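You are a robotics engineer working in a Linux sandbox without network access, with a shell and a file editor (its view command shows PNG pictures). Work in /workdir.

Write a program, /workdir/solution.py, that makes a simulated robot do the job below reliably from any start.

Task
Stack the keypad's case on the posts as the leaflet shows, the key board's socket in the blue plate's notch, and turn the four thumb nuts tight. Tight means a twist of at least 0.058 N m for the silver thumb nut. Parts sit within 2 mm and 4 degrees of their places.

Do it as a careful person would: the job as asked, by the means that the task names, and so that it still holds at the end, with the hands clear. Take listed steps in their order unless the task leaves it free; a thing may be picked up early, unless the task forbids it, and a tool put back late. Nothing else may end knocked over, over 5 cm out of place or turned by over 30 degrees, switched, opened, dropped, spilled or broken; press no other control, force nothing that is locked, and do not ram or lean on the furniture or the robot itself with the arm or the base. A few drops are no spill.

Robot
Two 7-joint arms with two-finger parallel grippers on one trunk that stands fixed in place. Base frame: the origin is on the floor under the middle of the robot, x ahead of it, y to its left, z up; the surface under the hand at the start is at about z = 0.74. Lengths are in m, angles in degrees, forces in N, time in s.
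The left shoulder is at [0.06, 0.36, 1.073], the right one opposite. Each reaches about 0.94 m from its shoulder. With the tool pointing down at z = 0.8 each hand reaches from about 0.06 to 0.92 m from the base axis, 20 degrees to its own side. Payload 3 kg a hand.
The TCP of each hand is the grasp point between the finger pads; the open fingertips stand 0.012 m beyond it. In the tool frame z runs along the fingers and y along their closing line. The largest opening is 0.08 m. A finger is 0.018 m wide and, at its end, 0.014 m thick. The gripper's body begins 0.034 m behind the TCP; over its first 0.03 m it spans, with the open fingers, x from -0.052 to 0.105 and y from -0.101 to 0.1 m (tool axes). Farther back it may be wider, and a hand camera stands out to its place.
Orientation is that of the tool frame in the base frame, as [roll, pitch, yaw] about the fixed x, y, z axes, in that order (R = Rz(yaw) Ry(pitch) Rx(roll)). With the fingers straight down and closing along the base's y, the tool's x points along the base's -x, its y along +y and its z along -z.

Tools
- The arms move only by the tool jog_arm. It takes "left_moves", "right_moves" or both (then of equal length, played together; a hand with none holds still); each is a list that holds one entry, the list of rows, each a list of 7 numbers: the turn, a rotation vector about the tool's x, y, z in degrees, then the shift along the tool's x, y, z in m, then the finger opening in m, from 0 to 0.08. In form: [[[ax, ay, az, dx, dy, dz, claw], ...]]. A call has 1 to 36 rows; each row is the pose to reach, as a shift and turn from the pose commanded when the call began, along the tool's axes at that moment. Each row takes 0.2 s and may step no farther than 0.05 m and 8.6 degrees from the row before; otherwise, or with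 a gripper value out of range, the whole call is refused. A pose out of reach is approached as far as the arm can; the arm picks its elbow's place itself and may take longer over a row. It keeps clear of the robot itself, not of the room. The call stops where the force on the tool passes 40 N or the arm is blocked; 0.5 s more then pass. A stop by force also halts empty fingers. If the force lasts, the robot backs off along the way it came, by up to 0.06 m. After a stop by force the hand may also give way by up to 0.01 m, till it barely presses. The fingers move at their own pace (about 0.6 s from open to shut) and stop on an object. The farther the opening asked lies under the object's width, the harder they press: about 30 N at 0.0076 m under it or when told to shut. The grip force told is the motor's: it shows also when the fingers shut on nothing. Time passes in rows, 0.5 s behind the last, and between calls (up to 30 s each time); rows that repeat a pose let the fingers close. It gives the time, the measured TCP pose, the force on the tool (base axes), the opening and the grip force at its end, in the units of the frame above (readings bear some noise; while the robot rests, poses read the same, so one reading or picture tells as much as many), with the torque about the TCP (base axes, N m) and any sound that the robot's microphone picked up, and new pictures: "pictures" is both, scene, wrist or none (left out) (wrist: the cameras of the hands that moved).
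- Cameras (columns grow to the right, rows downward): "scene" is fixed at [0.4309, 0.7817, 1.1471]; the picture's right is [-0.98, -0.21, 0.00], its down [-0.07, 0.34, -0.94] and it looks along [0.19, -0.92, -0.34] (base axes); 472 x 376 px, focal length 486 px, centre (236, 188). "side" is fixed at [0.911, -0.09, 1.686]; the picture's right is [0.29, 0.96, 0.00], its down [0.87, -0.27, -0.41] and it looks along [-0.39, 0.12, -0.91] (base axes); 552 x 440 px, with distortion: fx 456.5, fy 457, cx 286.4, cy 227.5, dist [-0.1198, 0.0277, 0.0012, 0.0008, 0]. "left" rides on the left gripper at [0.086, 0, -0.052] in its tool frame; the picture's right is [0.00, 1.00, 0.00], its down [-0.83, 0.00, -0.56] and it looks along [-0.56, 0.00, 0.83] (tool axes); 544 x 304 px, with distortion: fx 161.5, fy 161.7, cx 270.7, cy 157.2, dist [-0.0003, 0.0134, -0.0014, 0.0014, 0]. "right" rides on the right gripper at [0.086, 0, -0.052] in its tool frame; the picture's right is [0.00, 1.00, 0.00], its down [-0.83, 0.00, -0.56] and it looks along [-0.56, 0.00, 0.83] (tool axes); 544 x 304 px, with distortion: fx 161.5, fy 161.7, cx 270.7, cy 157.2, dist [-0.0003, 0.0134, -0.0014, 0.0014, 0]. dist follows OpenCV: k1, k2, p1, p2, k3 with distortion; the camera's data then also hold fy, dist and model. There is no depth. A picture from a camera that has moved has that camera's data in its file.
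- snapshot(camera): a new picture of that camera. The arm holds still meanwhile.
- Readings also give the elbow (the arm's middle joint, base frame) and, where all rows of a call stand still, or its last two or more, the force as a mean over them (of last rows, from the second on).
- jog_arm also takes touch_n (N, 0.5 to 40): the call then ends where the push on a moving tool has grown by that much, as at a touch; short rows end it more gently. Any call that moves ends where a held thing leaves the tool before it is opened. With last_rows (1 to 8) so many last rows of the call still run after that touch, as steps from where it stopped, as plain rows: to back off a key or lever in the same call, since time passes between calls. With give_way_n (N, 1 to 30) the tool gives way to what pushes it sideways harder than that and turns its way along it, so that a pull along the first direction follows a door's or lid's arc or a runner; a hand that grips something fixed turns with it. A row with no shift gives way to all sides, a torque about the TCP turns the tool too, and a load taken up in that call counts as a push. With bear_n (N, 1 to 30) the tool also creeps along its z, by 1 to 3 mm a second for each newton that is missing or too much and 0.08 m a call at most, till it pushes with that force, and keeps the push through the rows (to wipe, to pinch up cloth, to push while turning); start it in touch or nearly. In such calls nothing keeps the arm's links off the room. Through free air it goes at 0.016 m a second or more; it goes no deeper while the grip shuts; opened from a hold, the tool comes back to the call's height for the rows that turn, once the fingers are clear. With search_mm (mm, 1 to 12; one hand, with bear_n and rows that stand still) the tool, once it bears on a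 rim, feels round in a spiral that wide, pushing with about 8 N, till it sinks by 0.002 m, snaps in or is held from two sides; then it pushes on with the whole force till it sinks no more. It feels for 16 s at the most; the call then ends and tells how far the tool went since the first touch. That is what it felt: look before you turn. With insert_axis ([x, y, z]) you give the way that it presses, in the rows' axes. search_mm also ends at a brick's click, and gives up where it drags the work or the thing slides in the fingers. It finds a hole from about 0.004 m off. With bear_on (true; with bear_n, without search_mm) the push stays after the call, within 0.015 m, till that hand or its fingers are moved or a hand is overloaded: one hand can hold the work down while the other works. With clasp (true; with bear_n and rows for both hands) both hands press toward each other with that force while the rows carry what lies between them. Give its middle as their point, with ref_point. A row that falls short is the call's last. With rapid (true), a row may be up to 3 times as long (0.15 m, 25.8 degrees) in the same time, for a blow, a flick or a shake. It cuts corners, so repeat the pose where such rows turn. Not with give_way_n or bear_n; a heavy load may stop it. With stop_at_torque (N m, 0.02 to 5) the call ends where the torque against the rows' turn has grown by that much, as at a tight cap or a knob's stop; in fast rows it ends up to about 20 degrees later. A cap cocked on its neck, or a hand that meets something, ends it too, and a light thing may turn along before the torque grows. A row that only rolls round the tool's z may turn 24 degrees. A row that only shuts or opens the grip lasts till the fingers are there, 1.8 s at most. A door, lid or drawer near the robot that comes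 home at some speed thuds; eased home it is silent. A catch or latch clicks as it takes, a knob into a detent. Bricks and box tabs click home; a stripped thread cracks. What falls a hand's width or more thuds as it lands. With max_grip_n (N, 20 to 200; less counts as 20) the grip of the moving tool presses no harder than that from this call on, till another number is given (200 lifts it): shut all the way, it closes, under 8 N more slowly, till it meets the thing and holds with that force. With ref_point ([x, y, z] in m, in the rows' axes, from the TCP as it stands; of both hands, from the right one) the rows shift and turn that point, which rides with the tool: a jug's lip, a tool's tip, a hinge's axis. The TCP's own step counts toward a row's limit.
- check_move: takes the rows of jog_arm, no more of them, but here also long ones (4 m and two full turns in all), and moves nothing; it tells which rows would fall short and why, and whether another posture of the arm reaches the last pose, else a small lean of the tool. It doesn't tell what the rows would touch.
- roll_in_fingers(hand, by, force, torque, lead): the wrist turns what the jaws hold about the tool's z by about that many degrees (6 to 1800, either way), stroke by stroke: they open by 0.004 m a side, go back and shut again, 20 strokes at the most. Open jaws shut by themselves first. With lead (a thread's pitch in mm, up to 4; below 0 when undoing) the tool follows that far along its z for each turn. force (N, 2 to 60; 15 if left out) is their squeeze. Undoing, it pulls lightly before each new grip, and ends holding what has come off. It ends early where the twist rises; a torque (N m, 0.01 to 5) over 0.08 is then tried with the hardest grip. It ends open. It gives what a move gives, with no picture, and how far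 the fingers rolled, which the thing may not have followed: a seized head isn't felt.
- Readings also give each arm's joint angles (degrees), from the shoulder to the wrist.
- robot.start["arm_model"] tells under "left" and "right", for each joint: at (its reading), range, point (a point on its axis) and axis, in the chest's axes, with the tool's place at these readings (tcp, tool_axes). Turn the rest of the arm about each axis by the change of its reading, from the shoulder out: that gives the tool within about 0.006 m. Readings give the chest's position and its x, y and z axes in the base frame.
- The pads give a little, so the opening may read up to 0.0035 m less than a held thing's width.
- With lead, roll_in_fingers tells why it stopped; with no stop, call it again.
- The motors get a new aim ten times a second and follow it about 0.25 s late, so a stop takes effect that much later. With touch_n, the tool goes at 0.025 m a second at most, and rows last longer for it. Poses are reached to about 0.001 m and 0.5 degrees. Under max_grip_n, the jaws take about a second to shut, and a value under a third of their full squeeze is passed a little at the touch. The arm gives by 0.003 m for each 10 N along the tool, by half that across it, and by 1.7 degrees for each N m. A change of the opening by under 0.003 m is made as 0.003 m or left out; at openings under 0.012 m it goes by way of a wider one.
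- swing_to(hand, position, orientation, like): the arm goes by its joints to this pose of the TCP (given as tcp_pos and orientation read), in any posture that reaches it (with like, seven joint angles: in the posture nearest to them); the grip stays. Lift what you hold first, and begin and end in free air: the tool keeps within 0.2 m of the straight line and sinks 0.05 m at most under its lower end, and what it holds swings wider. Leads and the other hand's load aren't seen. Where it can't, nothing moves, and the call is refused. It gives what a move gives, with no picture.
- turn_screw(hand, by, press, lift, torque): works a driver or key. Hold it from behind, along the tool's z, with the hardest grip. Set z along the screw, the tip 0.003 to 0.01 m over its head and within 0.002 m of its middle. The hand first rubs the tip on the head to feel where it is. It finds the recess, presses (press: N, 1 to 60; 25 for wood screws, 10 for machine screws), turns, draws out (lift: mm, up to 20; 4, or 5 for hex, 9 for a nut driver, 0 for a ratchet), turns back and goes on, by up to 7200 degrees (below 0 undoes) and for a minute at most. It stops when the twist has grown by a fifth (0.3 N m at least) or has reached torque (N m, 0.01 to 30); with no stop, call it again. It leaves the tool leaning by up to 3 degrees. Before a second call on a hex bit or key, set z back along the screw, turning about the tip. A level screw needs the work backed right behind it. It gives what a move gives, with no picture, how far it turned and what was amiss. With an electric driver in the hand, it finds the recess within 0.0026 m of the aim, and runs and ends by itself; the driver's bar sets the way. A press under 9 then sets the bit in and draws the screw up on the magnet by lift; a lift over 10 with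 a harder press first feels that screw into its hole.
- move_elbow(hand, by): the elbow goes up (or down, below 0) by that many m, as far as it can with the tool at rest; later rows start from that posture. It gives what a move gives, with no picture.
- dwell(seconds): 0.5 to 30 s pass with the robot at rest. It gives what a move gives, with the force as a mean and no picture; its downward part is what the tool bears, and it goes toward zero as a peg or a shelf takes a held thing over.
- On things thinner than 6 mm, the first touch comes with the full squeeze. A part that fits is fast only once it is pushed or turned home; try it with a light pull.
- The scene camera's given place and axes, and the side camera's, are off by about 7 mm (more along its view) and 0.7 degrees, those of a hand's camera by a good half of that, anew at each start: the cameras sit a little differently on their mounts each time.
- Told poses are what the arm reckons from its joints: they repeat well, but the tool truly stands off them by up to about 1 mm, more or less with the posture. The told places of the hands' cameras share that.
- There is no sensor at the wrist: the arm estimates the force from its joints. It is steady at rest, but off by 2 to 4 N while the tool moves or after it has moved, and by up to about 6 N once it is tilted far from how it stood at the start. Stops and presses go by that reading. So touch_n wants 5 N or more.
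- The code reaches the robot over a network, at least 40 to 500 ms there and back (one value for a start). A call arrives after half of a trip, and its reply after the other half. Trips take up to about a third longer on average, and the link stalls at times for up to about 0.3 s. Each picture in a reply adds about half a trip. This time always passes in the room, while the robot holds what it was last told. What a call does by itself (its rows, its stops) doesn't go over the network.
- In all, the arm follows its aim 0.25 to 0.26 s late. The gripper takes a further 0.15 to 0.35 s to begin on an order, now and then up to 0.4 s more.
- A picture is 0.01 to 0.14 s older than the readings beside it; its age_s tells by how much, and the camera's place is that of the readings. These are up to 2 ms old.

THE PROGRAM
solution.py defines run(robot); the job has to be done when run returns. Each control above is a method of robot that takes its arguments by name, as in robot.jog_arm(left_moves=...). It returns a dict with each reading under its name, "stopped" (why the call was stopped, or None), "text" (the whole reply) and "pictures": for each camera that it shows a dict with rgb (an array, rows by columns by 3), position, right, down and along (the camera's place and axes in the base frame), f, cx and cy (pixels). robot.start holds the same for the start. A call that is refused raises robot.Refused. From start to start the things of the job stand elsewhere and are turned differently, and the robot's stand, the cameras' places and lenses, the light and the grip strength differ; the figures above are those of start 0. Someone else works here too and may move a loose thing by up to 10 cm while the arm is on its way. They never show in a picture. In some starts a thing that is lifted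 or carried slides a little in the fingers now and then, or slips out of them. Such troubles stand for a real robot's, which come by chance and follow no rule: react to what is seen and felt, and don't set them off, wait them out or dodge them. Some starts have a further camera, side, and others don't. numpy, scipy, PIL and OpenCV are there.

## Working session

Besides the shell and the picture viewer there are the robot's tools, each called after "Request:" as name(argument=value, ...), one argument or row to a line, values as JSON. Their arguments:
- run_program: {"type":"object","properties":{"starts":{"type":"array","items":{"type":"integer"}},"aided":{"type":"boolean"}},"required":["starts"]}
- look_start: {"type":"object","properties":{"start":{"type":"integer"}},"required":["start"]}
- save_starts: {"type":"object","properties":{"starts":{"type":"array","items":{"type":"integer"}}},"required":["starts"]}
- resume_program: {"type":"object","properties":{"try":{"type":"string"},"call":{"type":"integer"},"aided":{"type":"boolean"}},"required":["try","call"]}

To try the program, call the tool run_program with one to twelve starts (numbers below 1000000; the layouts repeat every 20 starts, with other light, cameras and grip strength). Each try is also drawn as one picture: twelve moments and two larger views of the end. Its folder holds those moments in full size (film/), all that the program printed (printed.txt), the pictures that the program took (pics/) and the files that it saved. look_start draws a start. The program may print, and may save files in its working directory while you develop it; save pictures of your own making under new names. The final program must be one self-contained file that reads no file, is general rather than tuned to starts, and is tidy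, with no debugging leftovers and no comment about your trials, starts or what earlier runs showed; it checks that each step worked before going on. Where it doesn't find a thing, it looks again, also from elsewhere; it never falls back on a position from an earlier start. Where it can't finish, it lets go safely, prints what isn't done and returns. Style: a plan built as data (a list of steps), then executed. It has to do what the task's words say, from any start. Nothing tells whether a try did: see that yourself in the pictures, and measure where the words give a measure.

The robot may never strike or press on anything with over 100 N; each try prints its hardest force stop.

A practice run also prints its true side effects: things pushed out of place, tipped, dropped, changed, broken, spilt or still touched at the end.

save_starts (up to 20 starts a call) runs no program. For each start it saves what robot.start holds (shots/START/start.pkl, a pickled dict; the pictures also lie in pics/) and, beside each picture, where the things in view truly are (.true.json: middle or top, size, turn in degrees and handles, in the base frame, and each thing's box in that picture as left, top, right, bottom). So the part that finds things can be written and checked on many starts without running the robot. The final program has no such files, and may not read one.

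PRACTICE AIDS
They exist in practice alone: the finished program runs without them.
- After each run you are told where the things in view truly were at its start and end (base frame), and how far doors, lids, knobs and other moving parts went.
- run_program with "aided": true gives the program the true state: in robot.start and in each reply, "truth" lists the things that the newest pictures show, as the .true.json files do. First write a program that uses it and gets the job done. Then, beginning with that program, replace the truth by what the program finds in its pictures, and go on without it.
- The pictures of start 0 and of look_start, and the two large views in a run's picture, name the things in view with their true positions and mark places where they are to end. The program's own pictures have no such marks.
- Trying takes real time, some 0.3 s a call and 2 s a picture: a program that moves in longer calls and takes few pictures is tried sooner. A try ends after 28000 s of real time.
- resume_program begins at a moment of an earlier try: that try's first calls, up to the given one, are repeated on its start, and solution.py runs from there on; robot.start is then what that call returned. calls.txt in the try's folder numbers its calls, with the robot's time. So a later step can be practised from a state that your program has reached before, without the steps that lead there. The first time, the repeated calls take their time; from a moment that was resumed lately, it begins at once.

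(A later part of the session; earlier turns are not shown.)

Request:
run_program(
  starts=[45,50,27,52,49,41],
  aided=true,
)

```text
start 45: the program ran to its end; ended at 1681 s after 565 calls; force stops 0; side effects: none; picture: runs/017_start45/film.png
truly, at the start (base frame, m): purple case plate middle [0.718, 0.181, 0.758], turned -90.0 degrees; blue case plate middle [0.802, -0.281, 0.758], turned -90.0 degrees; white key board middle [0.767, 0.082, 0.766], turned 179.0 degrees; teal case plate middle [0.634, -0.281, 0.758], turned -90.0 degrees; green case plate middle [0.802, 0.181, 0.758], turned -90.0 degrees; yellow case plate middle [0.802, -0.139, 0.758], turned -90.0 degrees; orange case plate middle [0.634, 0.181, 0.758], turned -90.0 degrees; red case plate middle [0.718, -0.281, 0.758], turned -90.0 degrees; grey foam pad middle [0.634, 0.054, 0.758], turned -90.0 degrees; silver thumb nut middle [0.682, 0.071, 0.756], turned -116.0 degrees; silver thumb nut middle [0.681, 0.03, 0.756], turned 32.0 degrees; silver thumb nut middle [0.58, -0.001, 0.746], turned 102.0 degrees; silver thumb nut middle [0.593, -0.051, 0.746], turned -114.0 degrees; brass bottom plate middle [0.718, -0.05, 0.767], turned -90.0 degrees; black kit board middle [0.718, -0.05, 0.749], turned -90.0 degrees; green plug middle [0.684, 0.535, 0.745], turned -90.0 degrees
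truly, at the end (base frame, m): purple case plate middle [0.717, -0.051, 0.758], turned -90.0 degrees; blue case plate middle [0.718, -0.05, 0.76], turned -90.0 degrees; white key board middle [0.717, -0.05, 0.772], turned -90.0 degrees; teal case plate middle [0.718, -0.05, 0.765], turned -90.0 degrees; green case plate middle [0.717, -0.051, 0.768], turned -90.0 degrees; yellow case plate middle [0.718, -0.05, 0.771], turned -90.0 degrees; orange case plate middle [0.717, -0.051, 0.774], turned -90.0 degrees; red case plate middle [0.718, -0.05, 0.776], turned -90.0 degrees; grey foam pad middle [0.718, -0.051, 0.758], turned -89.0 degrees; silver thumb nut middle [0.738, -0.001, 0.785], turned 123.0 degrees; silver thumb nut middle [0.737, -0.099, 0.785], turned -8.0 degrees; silver thumb nut middle [0.697, -0.099, 0.784], turned 16.0 degrees; silver thumb nut middle [0.698, -0.001, 0.784], turned -131.0 degrees; green cable middle [0.588, 0.585, 0.743]; green plug middle [0.684, 0.535, 0.745], turned -90.0 degrees
Trouble, trying to put on nut 4 and turn it tight: the left hand did not arrive: stopped in row 2 (left hand): the held thing left the tool; the comma
Done: the case is stacked and its four nuts are tight.

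start 50: the program ran to its end; ended at 1872 s after 554 calls; force stops 0; side effects: none; picture: runs/017_start50/film.png
truly, at the start (base frame, m): purple case plate middle [0.718, 0.231, 0.758], turned -90.0 degrees; blue case plate middle [0.802, -0.231, 0.758], turned -90.0 degrees; white key board middle [0.843, 0.106, 0.759], turned 96.0 degrees; teal case plate middle [0.634, -0.231, 0.758], turned -90.0 degrees; green case plate middle [0.802, 0.231, 0.758], turned -90.0 degrees; yellow case plate middle [0.802, -0.089, 0.758], turned -90.0 degrees; orange case plate middle [0.634, 0.231, 0.758], turned -90.0 degrees; red case plate middle [0.718, -0.231, 0.758], turned -90.0 degrees; grey foam pad middle [0.634, 0.104, 0.758], turned -90.0 degrees; silver thumb nut middle [0.699, 0.095, 0.756], turned 120.0 degrees; silver thumb nut middle [0.634, -0.028, 0.756], turned -90.0 degrees; silver thumb nut middle [0.577, -0.015, 0.746], turned 122.0 degrees; silver thumb nut middle [0.82, 0.01, 0.756], turned -139.0 degrees; brass bottom plate middle [0.718, 0.0, 0.767], turned -90.0 degrees; black kit board middle [0.718, 0.0, 0.749], turned -90.0 degrees
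truly, at the end (base frame, m): purple case plate middle [0.717, 0.0, 0.758], turned -90.0 degrees; blue case plate middle [0.717, 0.0, 0.76], turned -90.0 degrees; white key board middle [0.718, 0.0, 0.772], turned -90.0 degrees; teal case plate middle [0.718, 0.0, 0.765], turned -90.0 degrees; green case plate middle [0.718, 0.0, 0.768], turned -90.0 degrees; yellow case plate middle [0.717, 0.0, 0.77], turned -90.0 degrees; orange case plate middle [0.717, 0.0, 0.773], turned -90.0 degrees; red case plate middle [0.717, 0.0, 0.776], turned -90.0 degrees; grey foam pad middle [0.718, 0.001, 0.758], turned -90.0 degrees; silver thumb nut middle [0.737, -0.049, 0.785], turned 91.0 degrees; silver thumb nut middle [0.737, 0.049, 0.785], turned -98.0 degrees; silver thumb nut middle [0.697, 0.049, 0.784], turned 51.0 degrees; silver thumb nut middle [0.697, -0.049, 0.784], turned 8.0 degrees; green cable middle [0.588, 0.635, 0.743]; green plug middle [0.684, 0.585, 0.745], turned -90.0 degrees; green plug middle [0.684, 0.685, 0.745], turned -90.0 degrees
Done: the case is stacked and its four nuts are tight.

start 27: the program ran to its end; ended at 2205 s after 789 calls; force stops 0; side effects: none; picture: runs/017_start27/film.png
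truly, at the start (base frame, m): purple case plate middle [0.618, 0.231, 0.758], turned -90.0 degrees; blue case plate middle [0.702, -0.231, 0.758], turned -90.0 degrees; white key board middle [0.702, 0.089, 0.768], turned -90.0 degrees; teal case plate middle [0.534, -0.231, 0.758], turned -90.0 degrees; green case plate middle [0.702, 0.231, 0.758], turned -90.0 degrees; yellow case plate middle [0.702, -0.089, 0.758], turned -90.0 degrees; orange case plate middle [0.534, 0.231, 0.758], turned -90.0 degrees; red case plate middle [0.618, -0.231, 0.758], turned -90.0 degrees; grey foam pad middle [0.534, 0.104, 0.758], turned -90.0 degrees; silver thumb nut middle [0.588, 0.096, 0.756], turned -9.0 degrees; silver thumb nut middle [0.534, -0.028, 0.756], turned -90.0 degrees; silver thumb nut middle [0.642, 0.099, 0.756], turned 87.0 degrees; silver thumb nut middle [0.619, -0.101, 0.756], turned -70.0 degrees; brass bottom plate middle [0.618, 0.0, 0.767], turned -90.0 degrees; black kit board middle [0.618, 0.0, 0.749], turned -90.0 degrees; leaflet middle [0.868, 0.003, 0.873], turned -94.0 degrees
truly, at the end (base frame, m): purple case plate middle [0.617, -0.001, 0.758], turned -90.0 degrees; blue case plate middle [0.618, -0.001, 0.76], turned -90.0 degrees; white key board middle [0.617, -0.001, 0.772], turned -90.0 degrees; teal case plate middle [0.618, 0.0, 0.765], turned -90.0 degrees; green case plate middle [0.617, -0.001, 0.768], turned -90.0 degrees; yellow case plate middle [0.618, 0.0, 0.77], turned -90.0 degrees; orange case plate middle [0.617, -0.001, 0.773], turned -90.0 degrees; red case plate middle [0.618, 0.0, 0.776], turned -90.0 degrees; grey foam pad middle [0.618, -0.001, 0.758], turned -90.0 degrees; silver thumb nut middle [0.638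, -0.049, 0.785], turned -37.0 degrees; silver thumb nut middle [0.598, -0.049, 0.784], turned 56.0 degrees; silver thumb nut middle [0.638, 0.049, 0.785], turned 73.0 degrees; silver thumb nut middle [0.598, 0.049, 0.784], turned -160.0 degrees; green cable middle [0.488, 0.635, 0.743]
Trouble, trying to stack the purple plate: the purple plate does not lie in its place
Trouble, trying to stack the purple plate: the purple plate does not lie in its place
Trouble, trying to stack the purple plate: the purple plate does not lie in its place
Trouble, trying to stack the purple plate: the purple plate does not lie in its place
Trouble, trying to stack the purple plate: the purple plate does not lie in its place
Trouble, trying to stack the foam pad: the fingers closed to 23.5 mm at the foam pad
Trouble, trying to stack the foam pad: the fingers closed to 19.5 mm at the foam pad
Done: the case is stacked and its four nuts are tight.

start 52: the program ran to its end; ended at 706 s after 385 calls; force stops 0; side effects: none; picture: runs/017_start52/film.png
truly, at the start (base frame, m): purple case plate middle [0.518, 0.181, 0.758], turned -90.0 degrees; blue case plate middle [0.602, -0.281, 0.758], turned -90.0 degrees; white key board middle [0.643, 0.038, 0.759], turned 90.0 degrees; teal case plate middle [0.434, -0.281, 0.758], turned -90.0 degrees; green case plate middle [0.602, 0.181, 0.758], turned -90.0 degrees; yellow case plate middle [0.602, -0.139, 0.758], turned -90.0 degrees; orange case plate middle [0.434, 0.181, 0.758], turned -90.0 degrees; red case plate middle [0.518, -0.281, 0.758], turned -90.0 degrees; grey foam pad middle [0.434, 0.054, 0.758], turned -90.0 degrees; silver thumb nut middle [0.424, -0.07, 0.756], turned 20.0 degrees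; silver thumb nut middle [0.514, 0.081, 0.756], turned -177.0 degrees; silver thumb nut middle [0.542, 0.037, 0.756], turned 87.0 degrees; silver thumb nut middle [0.531, -0.186, 0.756], turned -178.0 degrees; brass bottom plate middle [0.518, -0.05, 0.767], turned -90.0 degrees; black kit board middle [0.518, -0.05, 0.749], turned -90.0 degrees; leaflet middle [0.787, -0.076, 0.873], turned -88.0 degrees
truly, at the end (base frame, m): purple case plate middle [0.518, -0.05, 0.758], turned -89.0 degrees; blue case plate middle [0.602, -0.281, 0.758], turned -90.0 degrees; white key board middle [0.643, 0.038, 0.759], turned 90.0 degrees; teal case plate middle [0.434, -0.281, 0.758], turned -90.0 degrees; green case plate middle [0.602, 0.181, 0.758], turned -90.0 degrees; yellow case plate middle [0.602, -0.139, 0.758], turned -90.0 degrees; orange case plate middle [0.434, 0.181, 0.758], turned -90.0 degrees; red case plate middle [0.518, -0.281, 0.758], turned -90.0 degrees; grey foam pad middle [0.434, 0.054, 0.758], turned -90.0 degrees; silver thumb nut middle [0.424, -0.07, 0.756], turned 20.0 degrees; silver thumb nut middle [0.514, 0.081, 0.756], turned -177.0 degrees; silver thumb nut middle [0.542, 0.037, 0.756], turned 87.0 degrees; silver thumb nut middle [0.449, -0.2, 0.756], turned -168.0 degrees; brass bottom plate middle [0.518, -0.049, 0.767], turned -89.0 degrees; black kit board middle [0.518, -0.05, 0.749], turned -90.0 degrees; leaflet middle [0.787, -0.076, 0.873], turned -88.0 degrees
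Trouble, trying to stack the purple plate: the purple plate does not lie in its place
Trouble, trying to stack the purple plate: the purple plate does not lie in its place
Trouble, trying to stack the purple plate: the purple plate does not lie in its place
Trouble, trying to stack the purple plate: the purple plate does not lie in its place
Trouble, trying to stack the purple plate: the purple plate does not lie in its place
Trouble, trying to stack the purple plate: the purple plate does not lie in its place
Trouble, trying to stack the purple plate: the purple plate does not lie in its place
Not done: stack the purple plate; stack the foam pad; stack the blue plate; stack the key board; stack the teal plate; stack the green plate; stack the yellow p

start 49: the program ran to its end; ended at 2016 s after 605 calls; force stops 0; side effects: none; picture: runs/017_start49/film.png
truly, at the start (base frame, m): purple case plate middle [0.568, 0.231, 0.758], turned -90.0 degrees; blue case plate middle [0.652, -0.231, 0.758], turned -90.0 degrees; white key board middle [0.652, 0.089, 0.768], turned -90.0 degrees; teal case plate middle [0.484, -0.231, 0.758], turned -90.0 degrees; green case plate middle [0.652, 0.231, 0.758], turned -90.0 degrees; yellow case plate middle [0.652, -0.089, 0.758], turned -90.0 degrees; orange case plate middle [0.484, 0.231, 0.758], turned -90.0 degrees; red case plate middle [0.568, -0.231, 0.758], turned -90.0 degrees; grey foam pad middle [0.484, 0.104, 0.758], turned -90.0 degrees; silver thumb nut middle [0.524, 0.095, 0.756], turned 62.0 degrees; silver thumb nut middle [0.535, 0.153, 0.756], turned 1.0 degrees; silver thumb nut middle [0.424, 0.012, 0.746], turned 136.0 degrees; silver thumb nut middle [0.458, -0.102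, 0.756], turned 89.0 degrees; brass bottom plate middle [0.568, 0.0, 0.767], turned -90.0 degrees; black kit board middle [0.568, 0.0, 0.749], turned -90.0 degrees; green plug middle [0.534, 0.585, 0.745], turned -90.0 degrees
truly, at the end (base frame, m): purple case plate middle [0.567, -0.001, 0.758], turned -90.0 degrees; blue case plate middle [0.568, -0.001, 0.76], turned -90.0 degrees; white key board middle [0.568, -0.001, 0.772], turned -90.0 degrees; teal case plate middle [0.568, -0.001, 0.765], turned -90.0 degrees; green case plate middle [0.568, -0.001, 0.768], turned -90.0 degrees; yellow case plate middle [0.568, -0.001, 0.77], turned -90.0 degrees; orange case plate middle [0.568, -0.001, 0.773], turned -90.0 degrees; red case plate middle [0.568, 0.0, 0.776], turned -90.0 degrees; grey foam pad middle [0.567, -0.001, 0.758], turned -90.0 degrees; silver thumb nut middle [0.548, 0.049, 0.784], turned 17.0 degrees; silver thumb nut middle [0.588, -0.049, 0.785], turned -7.0 degrees; silver thumb nut middle [0.548, -0.049, 0.784], turned 79.0 degrees; silver thumb nut middle [0.588, 0.049, 0.785], turned 70.0 degrees; green cable middle [0.438, 0.635, 0.743]
Trouble, trying to stack the green plate: the fingers met something on their way down round the green plate
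Done: the case is stacked and its four nuts are tight.

start 41: the program ran to its end; ended at 1793 s after 647 calls; force stops 0; side effects: none; picture: runs/017_start41/film.png
truly, at the start (base frame, m): purple case plate middle [0.568, 0.231, 0.758], turned -90.0 degrees; blue case plate middle [0.652, -0.231, 0.758], turned -90.0 degrees; white key board middle [0.661, 0.1, 0.768], turned 78.0 degrees; teal case plate middle [0.484, -0.231, 0.758], turned -90.0 degrees; green case plate middle [0.652, 0.231, 0.758], turned -90.0 degrees; yellow case plate middle [0.652, -0.089, 0.758], turned -90.0 degrees; orange case plate middle [0.484, 0.231, 0.758], turned -90.0 degrees; red case plate middle [0.568, -0.231, 0.758], turned -90.0 degrees; grey foam pad middle [0.484, 0.104, 0.758], turned -90.0 degrees; silver thumb nut middle [0.465, -0.013, 0.756], turned -46.0 degrees; silver thumb nut middle [0.517, -0.025, 0.756], turned 38.0 degrees; silver thumb nut middle [0.469, -0.099, 0.756], turned -4.0 degrees; silver thumb nut middle [0.421, -0.144, 0.748], turned 18.0 degrees; leaflet middle [0.814, 0.053, 0.873], turned -89.0 degrees; brass bottom plate middle [0.568, 0.0, 0.767], turned -90.0 degrees; black kit board middle [0.568, 0.0, 0.749], turned -90.0 degrees
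truly, at the end (base frame, m): purple case plate middle [0.567, 0.0, 0.758], turned -90.0 degrees; blue case plate middle [0.567, 0.0, 0.76], turned -90.0 degrees; white key board middle [0.568, -0.001, 0.772], turned -90.0 degrees; teal case plate middle [0.568, -0.001, 0.765], turned -90.0 degrees; green case plate middle [0.568, -0.001, 0.768], turned -90.0 degrees; yellow case plate middle [0.568, 0.0, 0.771], turned -90.0 degrees; orange case plate middle [0.567, 0.0, 0.774], turned -90.0 degrees; red case plate middle [0.567, -0.001, 0.776], turned -90.0 degrees; grey foam pad middle [0.567, 0.0, 0.758], turned -90.0 degrees; silver thumb nut middle [0.587, -0.049, 0.785], turned -112.0 degrees; silver thumb nut middle [0.547, 0.049, 0.784], turned 169.0 degrees; silver thumb nut middle [0.587, 0.049, 0.785], turned 0.0 degrees; silver thumb nut middle [0.547, -0.049, 0.784], turned 8.0 degrees; green cable middle [0.438, 0.635, 0.743]; second keyboard half middle [0.648, 0.637, 0.761], turned -90.0 degrees
Trouble, trying to stack the purple plate: the purple plate does not lie in its place
Done: the case is stacked and its four nuts are tight.
```

```bash
cd /workdir; ls runs/017_start45 | grep -v "^v" ; grep -v "\] fit " runs/017_start45/log.txt | sed -n '/recognise red plate/,$p' | awk '/pick red/{f=1} f' | cut -c1-210 | head -70
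```

```text
calls.txt
film
film.png
log.txt
pics
printed.txt
solution.py
[492s cpu53 v81] pick red plate right width 52.8 at [ 718.02 -281.17  756.99] yaw 0.4 tilt 0.1 pinch [0. 0. 9.] yaw 90 lean [-0. -0.] goal [717.72 -50.39 780.1 ] yaw 0.5 tilt 0.0
[498s cpu53 v82] see_load held [-0.15  0.02  9.07] [-126.64  127.67   -0.78] -> [717.6  -49.77 803.63] yaw 0.6 tilt 0.4 true [717. -49. 805.] 0.0 0
[508s cpu53 v84] recognise red plate [717.22 -50.21 776.05] yaw 0.4 tilt 0.1 true [717. -50. 778.] 0.0 0
[525s cpu54 v88] recognise red plate [717.1  -50.08 776.06] yaw -0.3 tilt 0.2 true [717. -50. 778.] 0.0 0
[543s cpu54 v92] recognise red plate [717.4  -50.27 776.07] yaw 0.4 tilt 0.0 true [717. -50. 778.] 0.0 0
[562s cpu56 v96] nut_near 0.67 [681.77  70.87 758.05] tilt 0 az 0 true t0 err [-0.23 -0.13 -0.15]
[573s cpu56 v96] pick thumb nut left width 15.1 at [681.77  70.87 758.05] yaw 0.0 tilt 0.0 pinch [-0.   0.  12.5] yaw -20 lean [0. 0.] goal [737.33  -1.17 790.1 ] yaw -70.3 tilt 0.0
[582s cpu56 v96] feel short 3.6 z 802.5 F [-0.1  1.1  2.2]
[584s cpu56 v96] hang_nut hung
[597s cpu56 v96] touch right 795.0 expected 794.3
[597s cpu56 v96] nut_gap 2.7
[651s cpu56 v96] roll 720 720.0 6 None [738.1  -1.2 800.9] [-1.1, 1.3, 0.9] [-0.06, -0.25, -0.05] q7 -55.1
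[702s cpu56 v96] roll 720 720.0 6 None [737.3  -0.7 800.7] [-1.2, 1.6, 0.9] [0.0, -0.21, -0.01] q7 -54.5
[757s cpu56 v96] roll 720 720.0 6 None [738.   -1.6 798.2] [0.5, 0.9, 2.5] [0.0, -0.23, -0.08] q7 -54.7
[774s cpu56 v96] roll 720 42.0 2 the twist at the wrist rose to the torque asked for [737.4  -2.3 799.2] [0.3, 0.6, 1.0] [-0.08, -0.12, -0.09] q7 -63.3
[774s cpu56 v96]   stopped: the twist at the wrist rose to the torque asked for
[788s cpu56 v96] roll 720 23.0 2 the twist at the wrist rose to the torque asked for [737.2  -1.4 800.1] [0.3, 2.9, 2.0] [-0.21, -0.25, -0.02] q7 -39.6
[788s cpu56 v96]   stopped: the twist at the wrist rose to the torque asked for
[798s cpu56 v96] touch right 790.5 expected 794.3
[798s cpu56 v96] nut_gap -1.8
[820s cpu58 v100] nut_near 0.72 [681.02  30.12 758.05] tilt 0 az 0 true t0 err [ 0.02  0.12 -0.15]
[832s cpu58 v100] pick thumb nut left width 14.9 at [681.02  30.12 758.05] yaw 0.0 tilt 0.0 pinch [-1.63  0.6  12.38] yaw -20 lean [-3. -7.] goal [736.88 -99.17 790.1 ] yaw -10.3 tilt 0.0
[841s cpu58 v100] feel short 4.0 z 803.0 F [ 1.5 -0.7  2.3]
[844s cpu59 v100] hang_nut hung
[857s cpu59 v100] touch right 795.0 expected 794.3
[857s cpu59 v100] nut_gap 2.7
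[902s cpu59 v100] roll 720 720.0 5 None [737.4 -99.5 801.4] [-2.1, 0.8, 1.1] [0.07, -0.38, -0.12] q7 102.8
[952s cpu59 v100] roll 720 720.0 5 None [737.6 -99.5 799.2] [-0.7, 1.2, 1.7] [-0.12, -0.1, -0.2] q7 102.8
[1005s cpu59 v100] roll 720 720.0 5 None [737.4 -99.2 799.7] [-0.5, 0.6, 2.5] [0.07, -0.14, -0.03] q7 104.1
[1028s cpu59 v100] roll 720 18.0 2 the twist at the wrist rose to the torque asked for [737.5 -99.  799.4] [-0.6, 2.1, 1.8] [-0.13, -0.15, -0.05] q7 -32.4
[1028s cpu59 v100]   stopped: the twist at the wrist rose to the torque asked for
[1041s cpu59 v100] roll 720 2.0 2 the twist at the wrist rose to the torque asked for [737.4 -99.2 799.3] [1.4, 0.0, 1.6] [-0.03, 0.1, -0.22] q7 -25.4
[1041s cpu59 v100]   stopped: the twist at the wrist rose to the torque asked for
[1052s cpu59 v100] touch right 790.9 expected 794.3
[1052s cpu59 v100] nut_gap -1.4
[1070s cpu60 v104] nut_near 0.46 [592.77 -51.63 748.75] tilt 0 az 0 true t0 err [-0.23 -0.63  0.55]
[1082s cpu61 v104] pick thumb nut right width 15.1 at [592.77 -51.63 748.75] yaw 0.0 tilt 0.0 pinch [-3.   0.  12.5] yaw -0 lean [-0. -0.] goal [697.04  -1.42 790.  ] yaw 90.4 tilt 0.0
[1091s cpu61 v104] feel short 4.5 z 803.3 F [ 1.3 -0.3  1.4]
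[1094s cpu61 v104] hang_nut hung
[1100s cpu61 v104] touch right 795.1 expected 794.3
[1100s cpu61 v104] nut_gap 2.8
[1154s cpu61 v104] roll 720 720.0 6 None [697.5  -1.9 800.9] [0.4, 1.5, 2.2] [-0.04, -0.03, -0.15] q7 -51.0
[1205s cpu61 v104] roll 720 720.0 6 None [697.2  -1.  800.5] [-1.4, 1.2, 3.2] [-0.01, -0.36, -0.13] q7 -50.3
[1258s cpu61 v104] roll 720 720.0 6 None [697.5  -1.2 798.3] [0.6, 2.0, 1.4] [-0.06, -0.04, -0.04] q7 -50.7
[1278s cpu61 v104] roll 720 120.0 3 the twist at the wrist rose to the torque asked for [697.4  -1.7 799.6] [-0.2, 2.0, 0.7] [-0.11, -0.09, -0.14] q7 6.2
[1278s cpu61 v104]   stopped: the twist at the wrist rose to the torque asked for
[1291s cpu61 v104] roll 720 2.0 2 the twist at the wrist rose to the torque asked for [697.3  -1.5 799.6] [-0.5, 1.5, 1.7] [-0.11, -0.1, -0.22] q7 10.0
[1291s cpu61 v104]   stopped: the twist at the wrist rose to the torque asked for
[1302s cpu61 v104] touch right 790.7 expected 794.3
[1302s cpu61 v104] nut_gap -1.6
[1320s cpu63 v108] nut_near 0.56 [579.77  -0.88 744.35] tilt 180 az 0 true t180 err [-0.23  0.12  0.55]
[1345s cpu74 v108] pick thumb nut left width 15.4 at [579.77  -0.88 744.35] yaw 180.0 tilt 180.0 pinch [  4.78   1.74 -11.42] yaw -20 lean [ -8. -23.] goal [671.16 180.58 759.29] yaw 109.7 tilt 108.0
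[1378s cpu76 v112] nut_near 0.34 [669.16 177.83 758.05] tilt 90 az 65 true t90 err [ 0.23 -0.17  0.05]
[1387s cpu76 v112] pick thumb nut left width 14.9 at [669.16 177.83 758.05] yaw 65.0 tilt 90.0 pinch [-10.6    0.     6.62] yaw -115 lean [-29.  13.] goal [671.16 180.58 759.7 ] yaw 60.0 tilt 10.0
[1416s cpu77 v116] nut_near 0.58 [670.41 179.08 758.75] tilt 0 az 0 true t0 err [-0.59  0.08  0.55]
[1427s cpu78 v116] pick thumb nut left width 15.4 at [670.41 179.08 758.75] yaw 0.0 tilt 0.0 pinch [-0.   0.  12.5] yaw -20 lean [-0. -0.] goal [696.88 -98.99 790.1 ] yaw -70.3 tilt 0.0
[1435s cpu78 v116] feel short 6.7 z 805.9 F [1.4 1.2 2. ]
[1440s cpu78 v116] feel short 7.1 z 806.2 F [ 3.4 -0.4 -1. ]
[1443s cpu78 v116] feel short 7.0 z 806.2 F [3.  2.  0.8]
[1445s cpu78 v116]   stopped: stopped in row 2 (left hand): the held thing left the tool; the commanded pose is now the measured one
Trouble, trying to put on nut 4 and turn it tight: the left hand did not arrive: stopped in row 2 (left hand): the held thing left the tool; the commanded pose is now the measured one
[1468s cpu78 v116] touch right 795.1 expected 794.3
[1468s cpu78 v116] nut_gap 2.8
[1513s cpu78 v116] roll 720 720.0 5 None [697.6 -98.9 800.5] [-0.8, 0.3, 2.0] [0.02, -0.17, -0.19] q7 105.6
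[1564s cpu78 v116] roll 720 720.0 5 None [697.4 -99.5 799.5] [0.6, 2.2, 1.0] [-0.21, 0.0, -0.08] q7 103.9
[1614s cpu78 v116] roll 720 720.0 5 None [ 697.3 -100.   798.2] [0.3, 3.1, 1.8] [-0.25, -0.07, -0.08] q7 103.3
[1650s cpu78 v116] roll 720 124.0 5 the twist at the wrist rose to the torque asked for [697.5 -99.6 799.8] [-0.3, 2.0, 2.0] [-0.21, -0.18, -0.02] q7 45.8
[1650s cpu78 v116]   stopped: the twist at the wrist rose to the torque asked for
[1663s cpu78 v116] roll 720 2.0 2 the twist at the wrist rose to the torque asked for [697.  -99.2 799.6] [-0.1, 0.6, 1.3] [-0.07, -0.09, -0.1] q7 49.2
[1663s cpu78 v116]   stopped: the twist at the wrist rose to the torque asked for
```

```bash
cd /workdir; grep -v "\] fit " runs/017_start52/log.txt | cut -c1-210 | head -60
```

```text
[24s cpu8 v2] touch left 756.2 expected 756.0
[27s cpu8 v2] touch left 756.1 expected 756.0
[30s cpu8 v2] touch left 756.0 expected 756.0
[51s cpu8 v7] calibrate left [-2.37 -2.83 -5.3 ] [-0.2  -0.5  -0.26]
[74s cpu9 v9] touch right 756.1 expected 756.1
[77s cpu9 v9] touch right 756.1 expected 756.1
[80s cpu9 v9] touch right 756.2 expected 756.1
[101s cpu9 v14] calibrate right [1.09 0.   1.62] [-0.47  0.29 -0.06]
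[141s cpu10 v24] recognise purple plate [518.38 181.48 756.83] yaw 0.1 tilt 0.5 true [518. 181. 758.] 0.0 0
[141s cpu10 v24] recognise blue plate [ 602.99 -280.45  755.72] yaw 0.3 tilt 0.3 true [ 602. -281.  758.] 0.0 0
[141s cpu10 v24] recognise teal plate [ 434.86 -280.61  755.66] yaw 0.4 tilt 0.8 true [ 434. -281.  758.] 0.0 0
[141s cpu10 v24] recognise green plate [602.04 181.7  756.99] yaw -0.2 tilt 1.0 true [602. 181. 758.] 0.0 0
[141s cpu10 v24] recognise yellow plate [ 602.29 -137.96  756.6 ] yaw 0.3 tilt 0.2 true [ 602. -139.  758.] 0.0 0
[141s cpu11 v24] recognise orange plate [434.19 181.5  757.29] yaw -0.1 tilt 0.5 true [434. 181. 758.] 0.0 0
[141s cpu11 v24] recognise red plate [ 519.08 -281.09  755.65] yaw 0.3 tilt 0.7 true [ 518. -281.  758.] 0.0 0
[141s cpu14 v24] recognise key board [639.07  38.5  748.9 ] yaw -0.3 tilt 18.6 true [643.  38. 759.] 180.0 19
[141s cpu17 v24] recognise foam pad [434.22  54.59 757.02] yaw 0.1 tilt 1.4 true [434.  54. 758.] 0.0 0
[141s cpu24 v24] spot_nuts 0.71 [ 450. -199.  758.] t0 | 0.61 [424. -69. 758.] t0 | 0.55 [542.  38. 758.] t0 | 0.45 [514.  82. 759.] t0 | 0.14 [ 712. -136.  750.] t51 | 0.11 [407. -95. 759.] t90
[166s cpu24 v26] recognise purple plate [518.16 181.47 757.  ] yaw -0.0 tilt 0.5 true [518. 181. 758.] 0.0 0
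[174s cpu25 v27] pick purple plate left width 52.7 at [518.12 181.5  757.12] yaw -0.0 tilt 0.5 pinch [0. 0. 9.] yaw -90 lean [ 0. -0.] goal [518.16 -49.14 759.9 ] yaw 0.0 tilt 0.0
[180s cpu25 v28] see_load held [ 0.79 -0.02  8.64] [127.15 127.28   0.32] -> [517.88 -48.46 803.67] yaw 0.0 tilt 0.1 true [518. -49. 805.] 0.0 0
[193s cpu25 v30] recognise purple plate [517.83 -50.24 756.61] yaw -0.0 tilt 1.6 true [518. -50. 758.] 0.0 0
[202s cpu25 v30] touch left 759.2 expected 760.1
[211s cpu25 v30] touch left 759.1 expected 759.1
[217s cpu25 v32] recognise purple plate [517.92 -50.06 756.78] yaw -0.1 tilt 1.9 true [518. -51. 758.] 0.0 0
[227s cpu25 v32] touch left 759.4 expected 760.2
[236s cpu25 v32] touch left 759.0 expected 759.4
[242s cpu25 v34] recognise purple plate [517.77 -50.23 756.92] yaw 0.0 tilt 1.8 true [518. -51. 758.] 0.0 0
[251s cpu26 v34] touch left 759.3 expected 760.2
[260s cpu26 v34] touch left 759.1 expected 759.7
Trouble, trying to stack the purple plate: the purple plate does not lie in its place
[272s cpu26 v36] recognise purple plate [517.57 -50.93 757.08] yaw 0.6 tilt 2.2 true [518. -51. 758.] 0.0 0
[282s cpu26 v36] touch right 759.0 expected 760.4
[290s cpu26 v36] touch right 759.4 expected 759.7
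[296s cpu26 v38] recognise purple plate [517.75 -50.86 756.84] yaw 0.8 tilt 1.9 true [518. -51. 758.] 0.0 0
[306s cpu26 v38] touch right 759.3 expected 760.4
[314s cpu26 v38] touch right 759.2 expected 759.2
[321s cpu26 v40] recognise purple plate [517.52 -50.8  756.99] yaw 0.9 tilt 2.1 true [518. -51. 758.] 0.0 0
[330s cpu26 v40] touch right 759.3 expected 760.5
[339s cpu26 v40] touch right 759.4 expected 759.5
Trouble, trying to stack the purple plate: the purple plate does not lie in its place
[345s cpu27 v42] recognise purple plate [517.48 -50.77 756.91] yaw 0.9 tilt 2.0 true [518. -50. 758.] 0.0 0
[355s cpu27 v42] touch right 759.1 expected 760.3
[364s cpu27 v42] touch right 759.4 expected 759.5
[370s cpu27 v44] recognise purple plate [517.69 -50.67 756.81] yaw 1.0 tilt 2.2 true [518. -50. 758.] 0.0 0
[379s cpu27 v44] touch right 759.3 expected 760.2
[388s cpu27 v44] touch right 759.4 expected 759.4
[394s cpu27 v46] recognise purple plate [517.49 -50.6  757.1 ] yaw 1.1 tilt 2.3 true [518. -50. 758.] 0.0 0
[404s cpu27 v46] touch right 759.2 expected 760.5
[412s cpu27 v46] touch right 759.3 expected 759.7
Trouble, trying to stack the purple plate: the purple plate does not lie in its place
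[419s cpu27 v48] recognise purple plate [517.72 -50.48 756.77] yaw 1.1 tilt 2.1 true [518. -50. 758.] 0.0 0
[428s cpu27 v48] touch right 759.2 expected 760.3
[437s cpu27 v48] touch right 759.3 expected 759.2
[443s cpu28 v50] recognise purple plate [517.4  -50.53 757.16] yaw 1.2 tilt 2.1 true [518. -50. 758.] 0.0 0
[452s cpu28 v50] touch right 759.3 expected 760.5
[461s cpu28 v50] touch right 759.4 expected 759.8
[468s cpu28 v52] recognise purple plate [517.72 -50.44 756.96] yaw 1.3 tilt 2.5 true [518. -50. 758.] 0.0 0
[477s cpu28 v52] touch right 759.2 expected 760.5
[486s cpu28 v52] touch right 759.2 expected 759.5
```

```bash
cd /workdir; grep -v "\] fit " runs/017_start27/log.txt | awk '/pick purple/{f=1} /pick blue/{f=0} f' | cut -c1-170 | grep -v "touch" | tail -32; echo; grep -v "\] fit " runs/017_start49/log.txt | grep -B6 -A8 "Trouble" | cut -c1-200
```

```text
[448s cpu35 v49] pick purple plate left width 53.0 at [618.46  -0.58 757.23] yaw 0.5 tilt 1.8 pinch [ 0.   0.  12.5] yaw -90 lean [-0. -2.] goal [617.75  -0.31 757.4 ] ya
[452s cpu35 v50] see_load held [ 0.84 -0.18 10.75] [-126.15 -127.14   -0.45] -> [617.61   0.03 804.85] yaw -0.2 tilt 0.9 true [618.   0. 805.] 0.0 2
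[457s cpu35 v50] feel short 2.8 z 772.8 F [-0.6  2.2  2.9]
[466s cpu35 v52] recognise purple plate [617.82  -1.18 757.13] yaw 0.3 tilt 2.1 true [618.   0. 758.] 0.0 0
[491s cpu35 v54] recognise purple plate [617.76  -1.12 757.22] yaw 0.4 tilt 1.9 true [618.   0. 758.] 0.0 0
[516s cpu36 v56] recognise purple plate [617.79  -1.01 757.45] yaw 0.4 tilt 2.0 true [618.   0. 758.] 0.0 0
Trouble, trying to stack the purple plate: the purple plate does not lie in its place
[547s cpu36 v58] recognise purple plate [617.66  -1.02 758.37] yaw 0.2 tilt 2.0 true [618.  -1. 758.] 0.0 0
[572s cpu37 v60] recognise purple plate [618.2   -0.86 757.52] yaw 0.2 tilt 2.6 true [618.  -1. 758.] 0.0 0
[598s cpu37 v62] recognise purple plate [618.17  -0.95 757.87] yaw 0.2 tilt 2.7 true [618.   0. 758.] 0.0 0
Trouble, trying to stack the purple plate: the purple plate does not lie in its place
[630s cpu39 v64] recognise purple plate [617.99  -0.88 757.26] yaw 0.3 tilt 1.7 true [618.   0. 758.] 0.0 0
[639s cpu41 v65] pick purple plate left width 53.7 at [618.06  -0.99 757.51] yaw 0.4 tilt 1.6 pinch [ 0.  -9.  10.5] yaw -90 lean [-1. -2.] goal [617.75  -0.31 758.9 ] ya
[644s cpu41 v66] see_load held [ 9.38 -0.18  9.88] [-126.57 -126.69   -0.12] -> [617.6   -0.14 804.41] yaw 0.3 tilt 0.6 true [618.   0. 804.] 0.0 1
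[656s cpu41 v68] recognise purple plate [617.36  -0.68 757.14] yaw 0.3 tilt 1.3 true [618.   0. 758.] 0.0 0
[664s cpu43 v70] recognise foam pad [534.   103.32 756.78] yaw 0.4 tilt 0.4 true [534. 104. 758.] 0.0 0
[673s cpu44 v71]   stopped: stopped in row 4 (left hand): the held thing left the tool; the commanded pose is now the measured one
Trouble, trying to stack the foam pad: the fingers closed to 23.5 mm at the foam pad
[685s cpu45 v73] recognise foam pad [534.67 103.57 757.79] yaw 0.7 tilt 0.4 true [535. 104. 758.] 0.0 0
[694s cpu47 v75] recognise foam pad [534.66 103.56 757.36] yaw 0.6 tilt 0.5 true [535. 104. 758.] 0.0 0
[703s cpu47 v76]   stopped: stopped in row 3 (left hand): the held thing left the tool; the commanded pose is now the measured one
Trouble, trying to stack the foam pad: the fingers closed to 19.5 mm at the foam pad
[712s cpu48 v78] recognise foam pad [535.15 102.92 757.66] yaw 5.9 tilt 1.3 true [535. 103. 758.] 6.0 0
[722s cpu50 v80] recognise foam pad [535.08 103.05 757.74] yaw 6.0 tilt 0.5 true [535. 103. 758.] 6.0 0
[730s cpu51 v81] pick foam pad left width 23.9 at [535.09 103.07 757.71] yaw 6.0 tilt 0.5 pinch [0.   0.   9.49] yaw -84 lean [ 1. -3.] goal [617.36  -0.68 764.59] yaw 0.
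[736s cpu51 v82] see_load held [-0.02 -0.5   9.88] [-125.78 -125.75   -3.53] -> [617.64  -1.04 779.81] yaw 0.4 tilt 0.2 true [618.   0. 780.] 0.0 1
[739s cpu51 v82] feel short 1.3 z 775.2 F [0.7 0.3 1.6]
[747s cpu51 v84] recognise foam pad [617.27  -0.92 756.76] yaw 0.8 tilt 0.5 true [617.   0. 758.] 0.0 0
[754s cpu51 v84] feel short 13.6 z 771.7 F [-4.8  2.9 13.9]
[769s cpu53 v86] recognise blue plate [ 702.32 -230.95  757.36] yaw 0.2 tilt 0.7 true [ 702. -231.  758.] 0.0 0
[769s cpu53 v86] mark_evidence 1.2
[771s cpu53 v87] mark_evidence 2.0

[377s cpu39 v55] see_load held [ 0.11 -0.03  8.02] [ 126.99 -127.17    0.74] -> [567.2   -0.16 792.48] yaw 0.5 tilt 0.3 true [567.   0. 793.] 0.0 0
[381s cpu39 v55] feel short 15.0 z 792.8 F [ 1.1 -2.8  1.8]
[382s cpu40 v56] see_load held [ 0.08 -0.01  8.05] [ 127.09 -127.29    0.82] -> [567.08   1.06 792.46] yaw 0.5 tilt 0.1 true [567.   1. 793.] 0.0 0
[397s cpu40 v58] recognise teal plate [567.88   0.11 765.05] yaw 0.3 tilt 1.1 true [568.  -1. 766.] 0.0 0
[410s cpu42 v60] recognise green plate [651.38 231.4  757.32] yaw 0.0 tilt 0.1 true [652. 231. 758.] 0.0 0
[418s cpu44 v61] feel short 7.4 z 773.7 F [-0.7 -0.6  0.8]
Trouble, trying to stack the green plate: the fingers met something on their way down round the green plate
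[428s cpu45 v63] recognise green plate [651.43 231.1  757.49] yaw 0.1 tilt 0.7 true [652. 231. 758.] 0.0 0
[438s cpu47 v65] recognise green plate [651.46 231.19 757.43] yaw -0.0 tilt 0.1 true [652. 231. 758.] 0.0 0
[448s cpu49 v66] pick green plate left width 52.8 at [651.53 231.19 757.34] yaw 0.0 tilt 0.2 pinch [0. 0. 9.] yaw -90 lean [-0. -0.] goal [566.71   0.02 771.  ] yaw 0.1 tilt 0.0
[454s cpu50 v67] see_load held [0.32 0.04 8.54] [-126.79 -127.24    0.17] -> [566.44   0.22 803.06] yaw 0.2 tilt 0.4 true [566.   0. 804.] 0.0 1
[468s cpu50 v69] recognise green plate [566.77  -0.64 767.21] yaw 0.1 tilt 0.8 true [567.   0. 769.] 0.0 0
[484s cpu54 v71] recognise yellow plate [652.33 -88.26 758.42] yaw 0.4 tilt 0.4 true [652. -89. 758.] 0.0 0
[496s cpu57 v72] pick yellow plate right width 52.8 at [652.31 -88.27 758.26] yaw 0.4 tilt 0.3 pinch [0. 0. 9.] yaw 90 lean [-0.  0.] goal [567.88   0.11 774.6 ] yaw 0.3 tilt 0.0
[502s cpu57 v73] see_load held [ 0.21 -0.12  9.59] [-126.97  127.07    0.21] -> [568.15   0.1  803.01] yaw 0.4 tilt 0.6 true [568.   0. 804.] 0.0 1
```

```bash
cd /workdir; grep -v "\] fit " runs/017_start50/log.txt | awk '/pick blue/{f=1} /pick teal/{f=0} f' | cut -c1-220; for s in 50 27 49 41; do echo == $s; grep -h "nut_near\|pick thumb\|hang_nut\|nut_gap\|feel short\|twist at.*\[" runs/017_start$s/log.txt | awk '/nut_near/{f=1} f' | sed 's/the twist at the wrist rose to the torque asked for/TW/' | cut -c1-100 | awk '{ if ($4=="feel") printf "feel %s; ", $6; else if ($4=="roll") printf "roll %s; ", $6; else if ($4=="nut_gap") printf "gap %s; ", $5; else if ($4=="nut_near") printf "\nnear %s t%s; ", $5, $10; else printf "%s; ", $4}'; echo; done
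```

```text
[271s cpu29 v40] pick blue plate right width 52.8 at [ 801.83 -230.71  757.16] yaw -0.1 tilt 0.1 pinch [  0. -18.   9.] yaw 90 lean [ 0. -0.] goal [717.61   0.08 763.1 ] yaw -0.1 tilt 0.0
[277s cpu29 v41] see_load held [-17.87  -0.07   9.01] [-127.33  127.15   -0.21] -> [717.37  -0.23 803.99] yaw -0.1 tilt 0.1 true [718.   0. 805.] 0.0 0
[290s cpu29 v43] recognise blue plate [717.29   0.78 760.25] yaw -0.1 tilt 0.3 true [718.   1. 761.] 0.0 0
[305s cpu29 v45] recognise key board [838.93 105.27 749.08] yaw 6.1 tilt 19.9 true [843. 106. 759.] 186.0 19
[305s cpu29 v45] mark_evidence -3.0
[315s cpu30 v46] pick key board left width 55.5 at [838.99 105.32 748.94] yaw -173.9 tilt 19.8 pinch [ 0.    0.   16.19] yaw -174 lean [  3. -20.] goal [717.95 231.08 758.5 ] yaw 179.9 tilt 0.0
[339s cpu31 v48] recognise key board [718.67 230.33 756.39] yaw 177.9 tilt 0.4 true [719. 231. 768.] 178.0 0
[339s cpu31 v48] mark_evidence 3.0
[350s cpu31 v49] pick key board left width 55.1 at [718.72 230.36 756.47] yaw 178.0 tilt 0.5 pinch [ 0.  0. 19.] yaw -2 lean [-0.  0.] goal [717.15   0.35 762.8 ] yaw 0.1 tilt 0.0
[360s cpu31 v50] see_load held [-0.    0.04 18.66] [179.75  -0.83   2.18] -> [717.87   0.37 803.24] yaw 0.8 tilt 1.6 true [719.   0. 814.] 0.0 0
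[377s cpu31 v52] recognise key board [717.55   0.68 762.05] yaw -0.4 tilt 0.2 true [718.   1. 773.] 0.0 0
[389s cpu32 v54] recognise teal plate [ 633.7  -230.77  757.34] yaw -0.0 tilt 0.1 true [ 634. -231.  758.] 0.0 0
== 50

near 0.75 ttilt; pick; feel 3.7; hang_nut; gap 2.8; roll 83.0; roll 11.0; gap -1.7; 
near 0.64 ttilt; pick; feel 3.8; hang_nut; gap 2.6; roll 102.0; roll 20.0; gap -2.0; 
near 0.58 ttilt; pick; 
near 0.65 t]; pick; 
near 0.27 t]; pick; 
near 0.66 t]; pick; feel 3.8; hang_nut; gap 2.7; roll 154.0; roll 13.0; gap -1.9; 
near 0.52 ttilt; pick; feel 4.0; hang_nut; gap 2.7; roll 184.0; roll 23.0; gap -2.0; 
== 27

near 0.61 t0; pick; feel 4.2; hang_nut; gap 2.7; roll 64.0; roll 20.0; gap -1.7; 
near 0.68 t0; pick; feel 3.8; hang_nut; gap 2.7; roll 105.0; roll 2.0; gap -1.6; 
near 0.63 ttilt; pick; feel 4.3; hang_nut; gap 2.6; roll 128.0; roll 13.0; gap -1.8; 
near 0.61 t0; pick; feel 4.2; hang_nut; gap 2.4; roll 194.0; roll 18.0; gap -2.1; 
== 49

near 0.66 ttilt; pick; feel 4.6; hang_nut; gap 2.7; roll 110.0; roll 2.0; gap -1.6; 
near 0.63 t0; pick; feel 3.9; hang_nut; gap 2.7; roll 64.0; roll 22.0; gap -1.6; 
near 0.69 t0; pick; feel 4.1; hang_nut; gap 2.7; roll 98.0; roll 2.0; gap -1.6; 
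near 0.62 t180; pick; 
near 0.19 t90; 
near 0.27 t90; pick; 
near 0.23 t90; pick; 
near 0.63 t0; pick; feel 4.1; hang_nut; gap 2.5; roll 175.0; roll 2.0; gap -1.8; 
== 41

near 0.64 t0; pick; feel 3.6; hang_nut; gap 2.7; roll 75.0; roll 2.0; gap -1.9; 
near 0.68 t0; pick; feel 3.6; hang_nut; gap 2.7; roll 86.0; roll 2.0; gap -1.8; 
near 0.66 t0; pick; feel 3.5; hang_nut; gap 2.5; roll 153.0; roll 2.0; gap -2.0; 
near 0.37 ttilt; pick; 
near 0.66 ttilt; pick; feel 3.6; hang_nut; gap 2.8; roll 131.0; roll 2.0; gap -1.8; 
```

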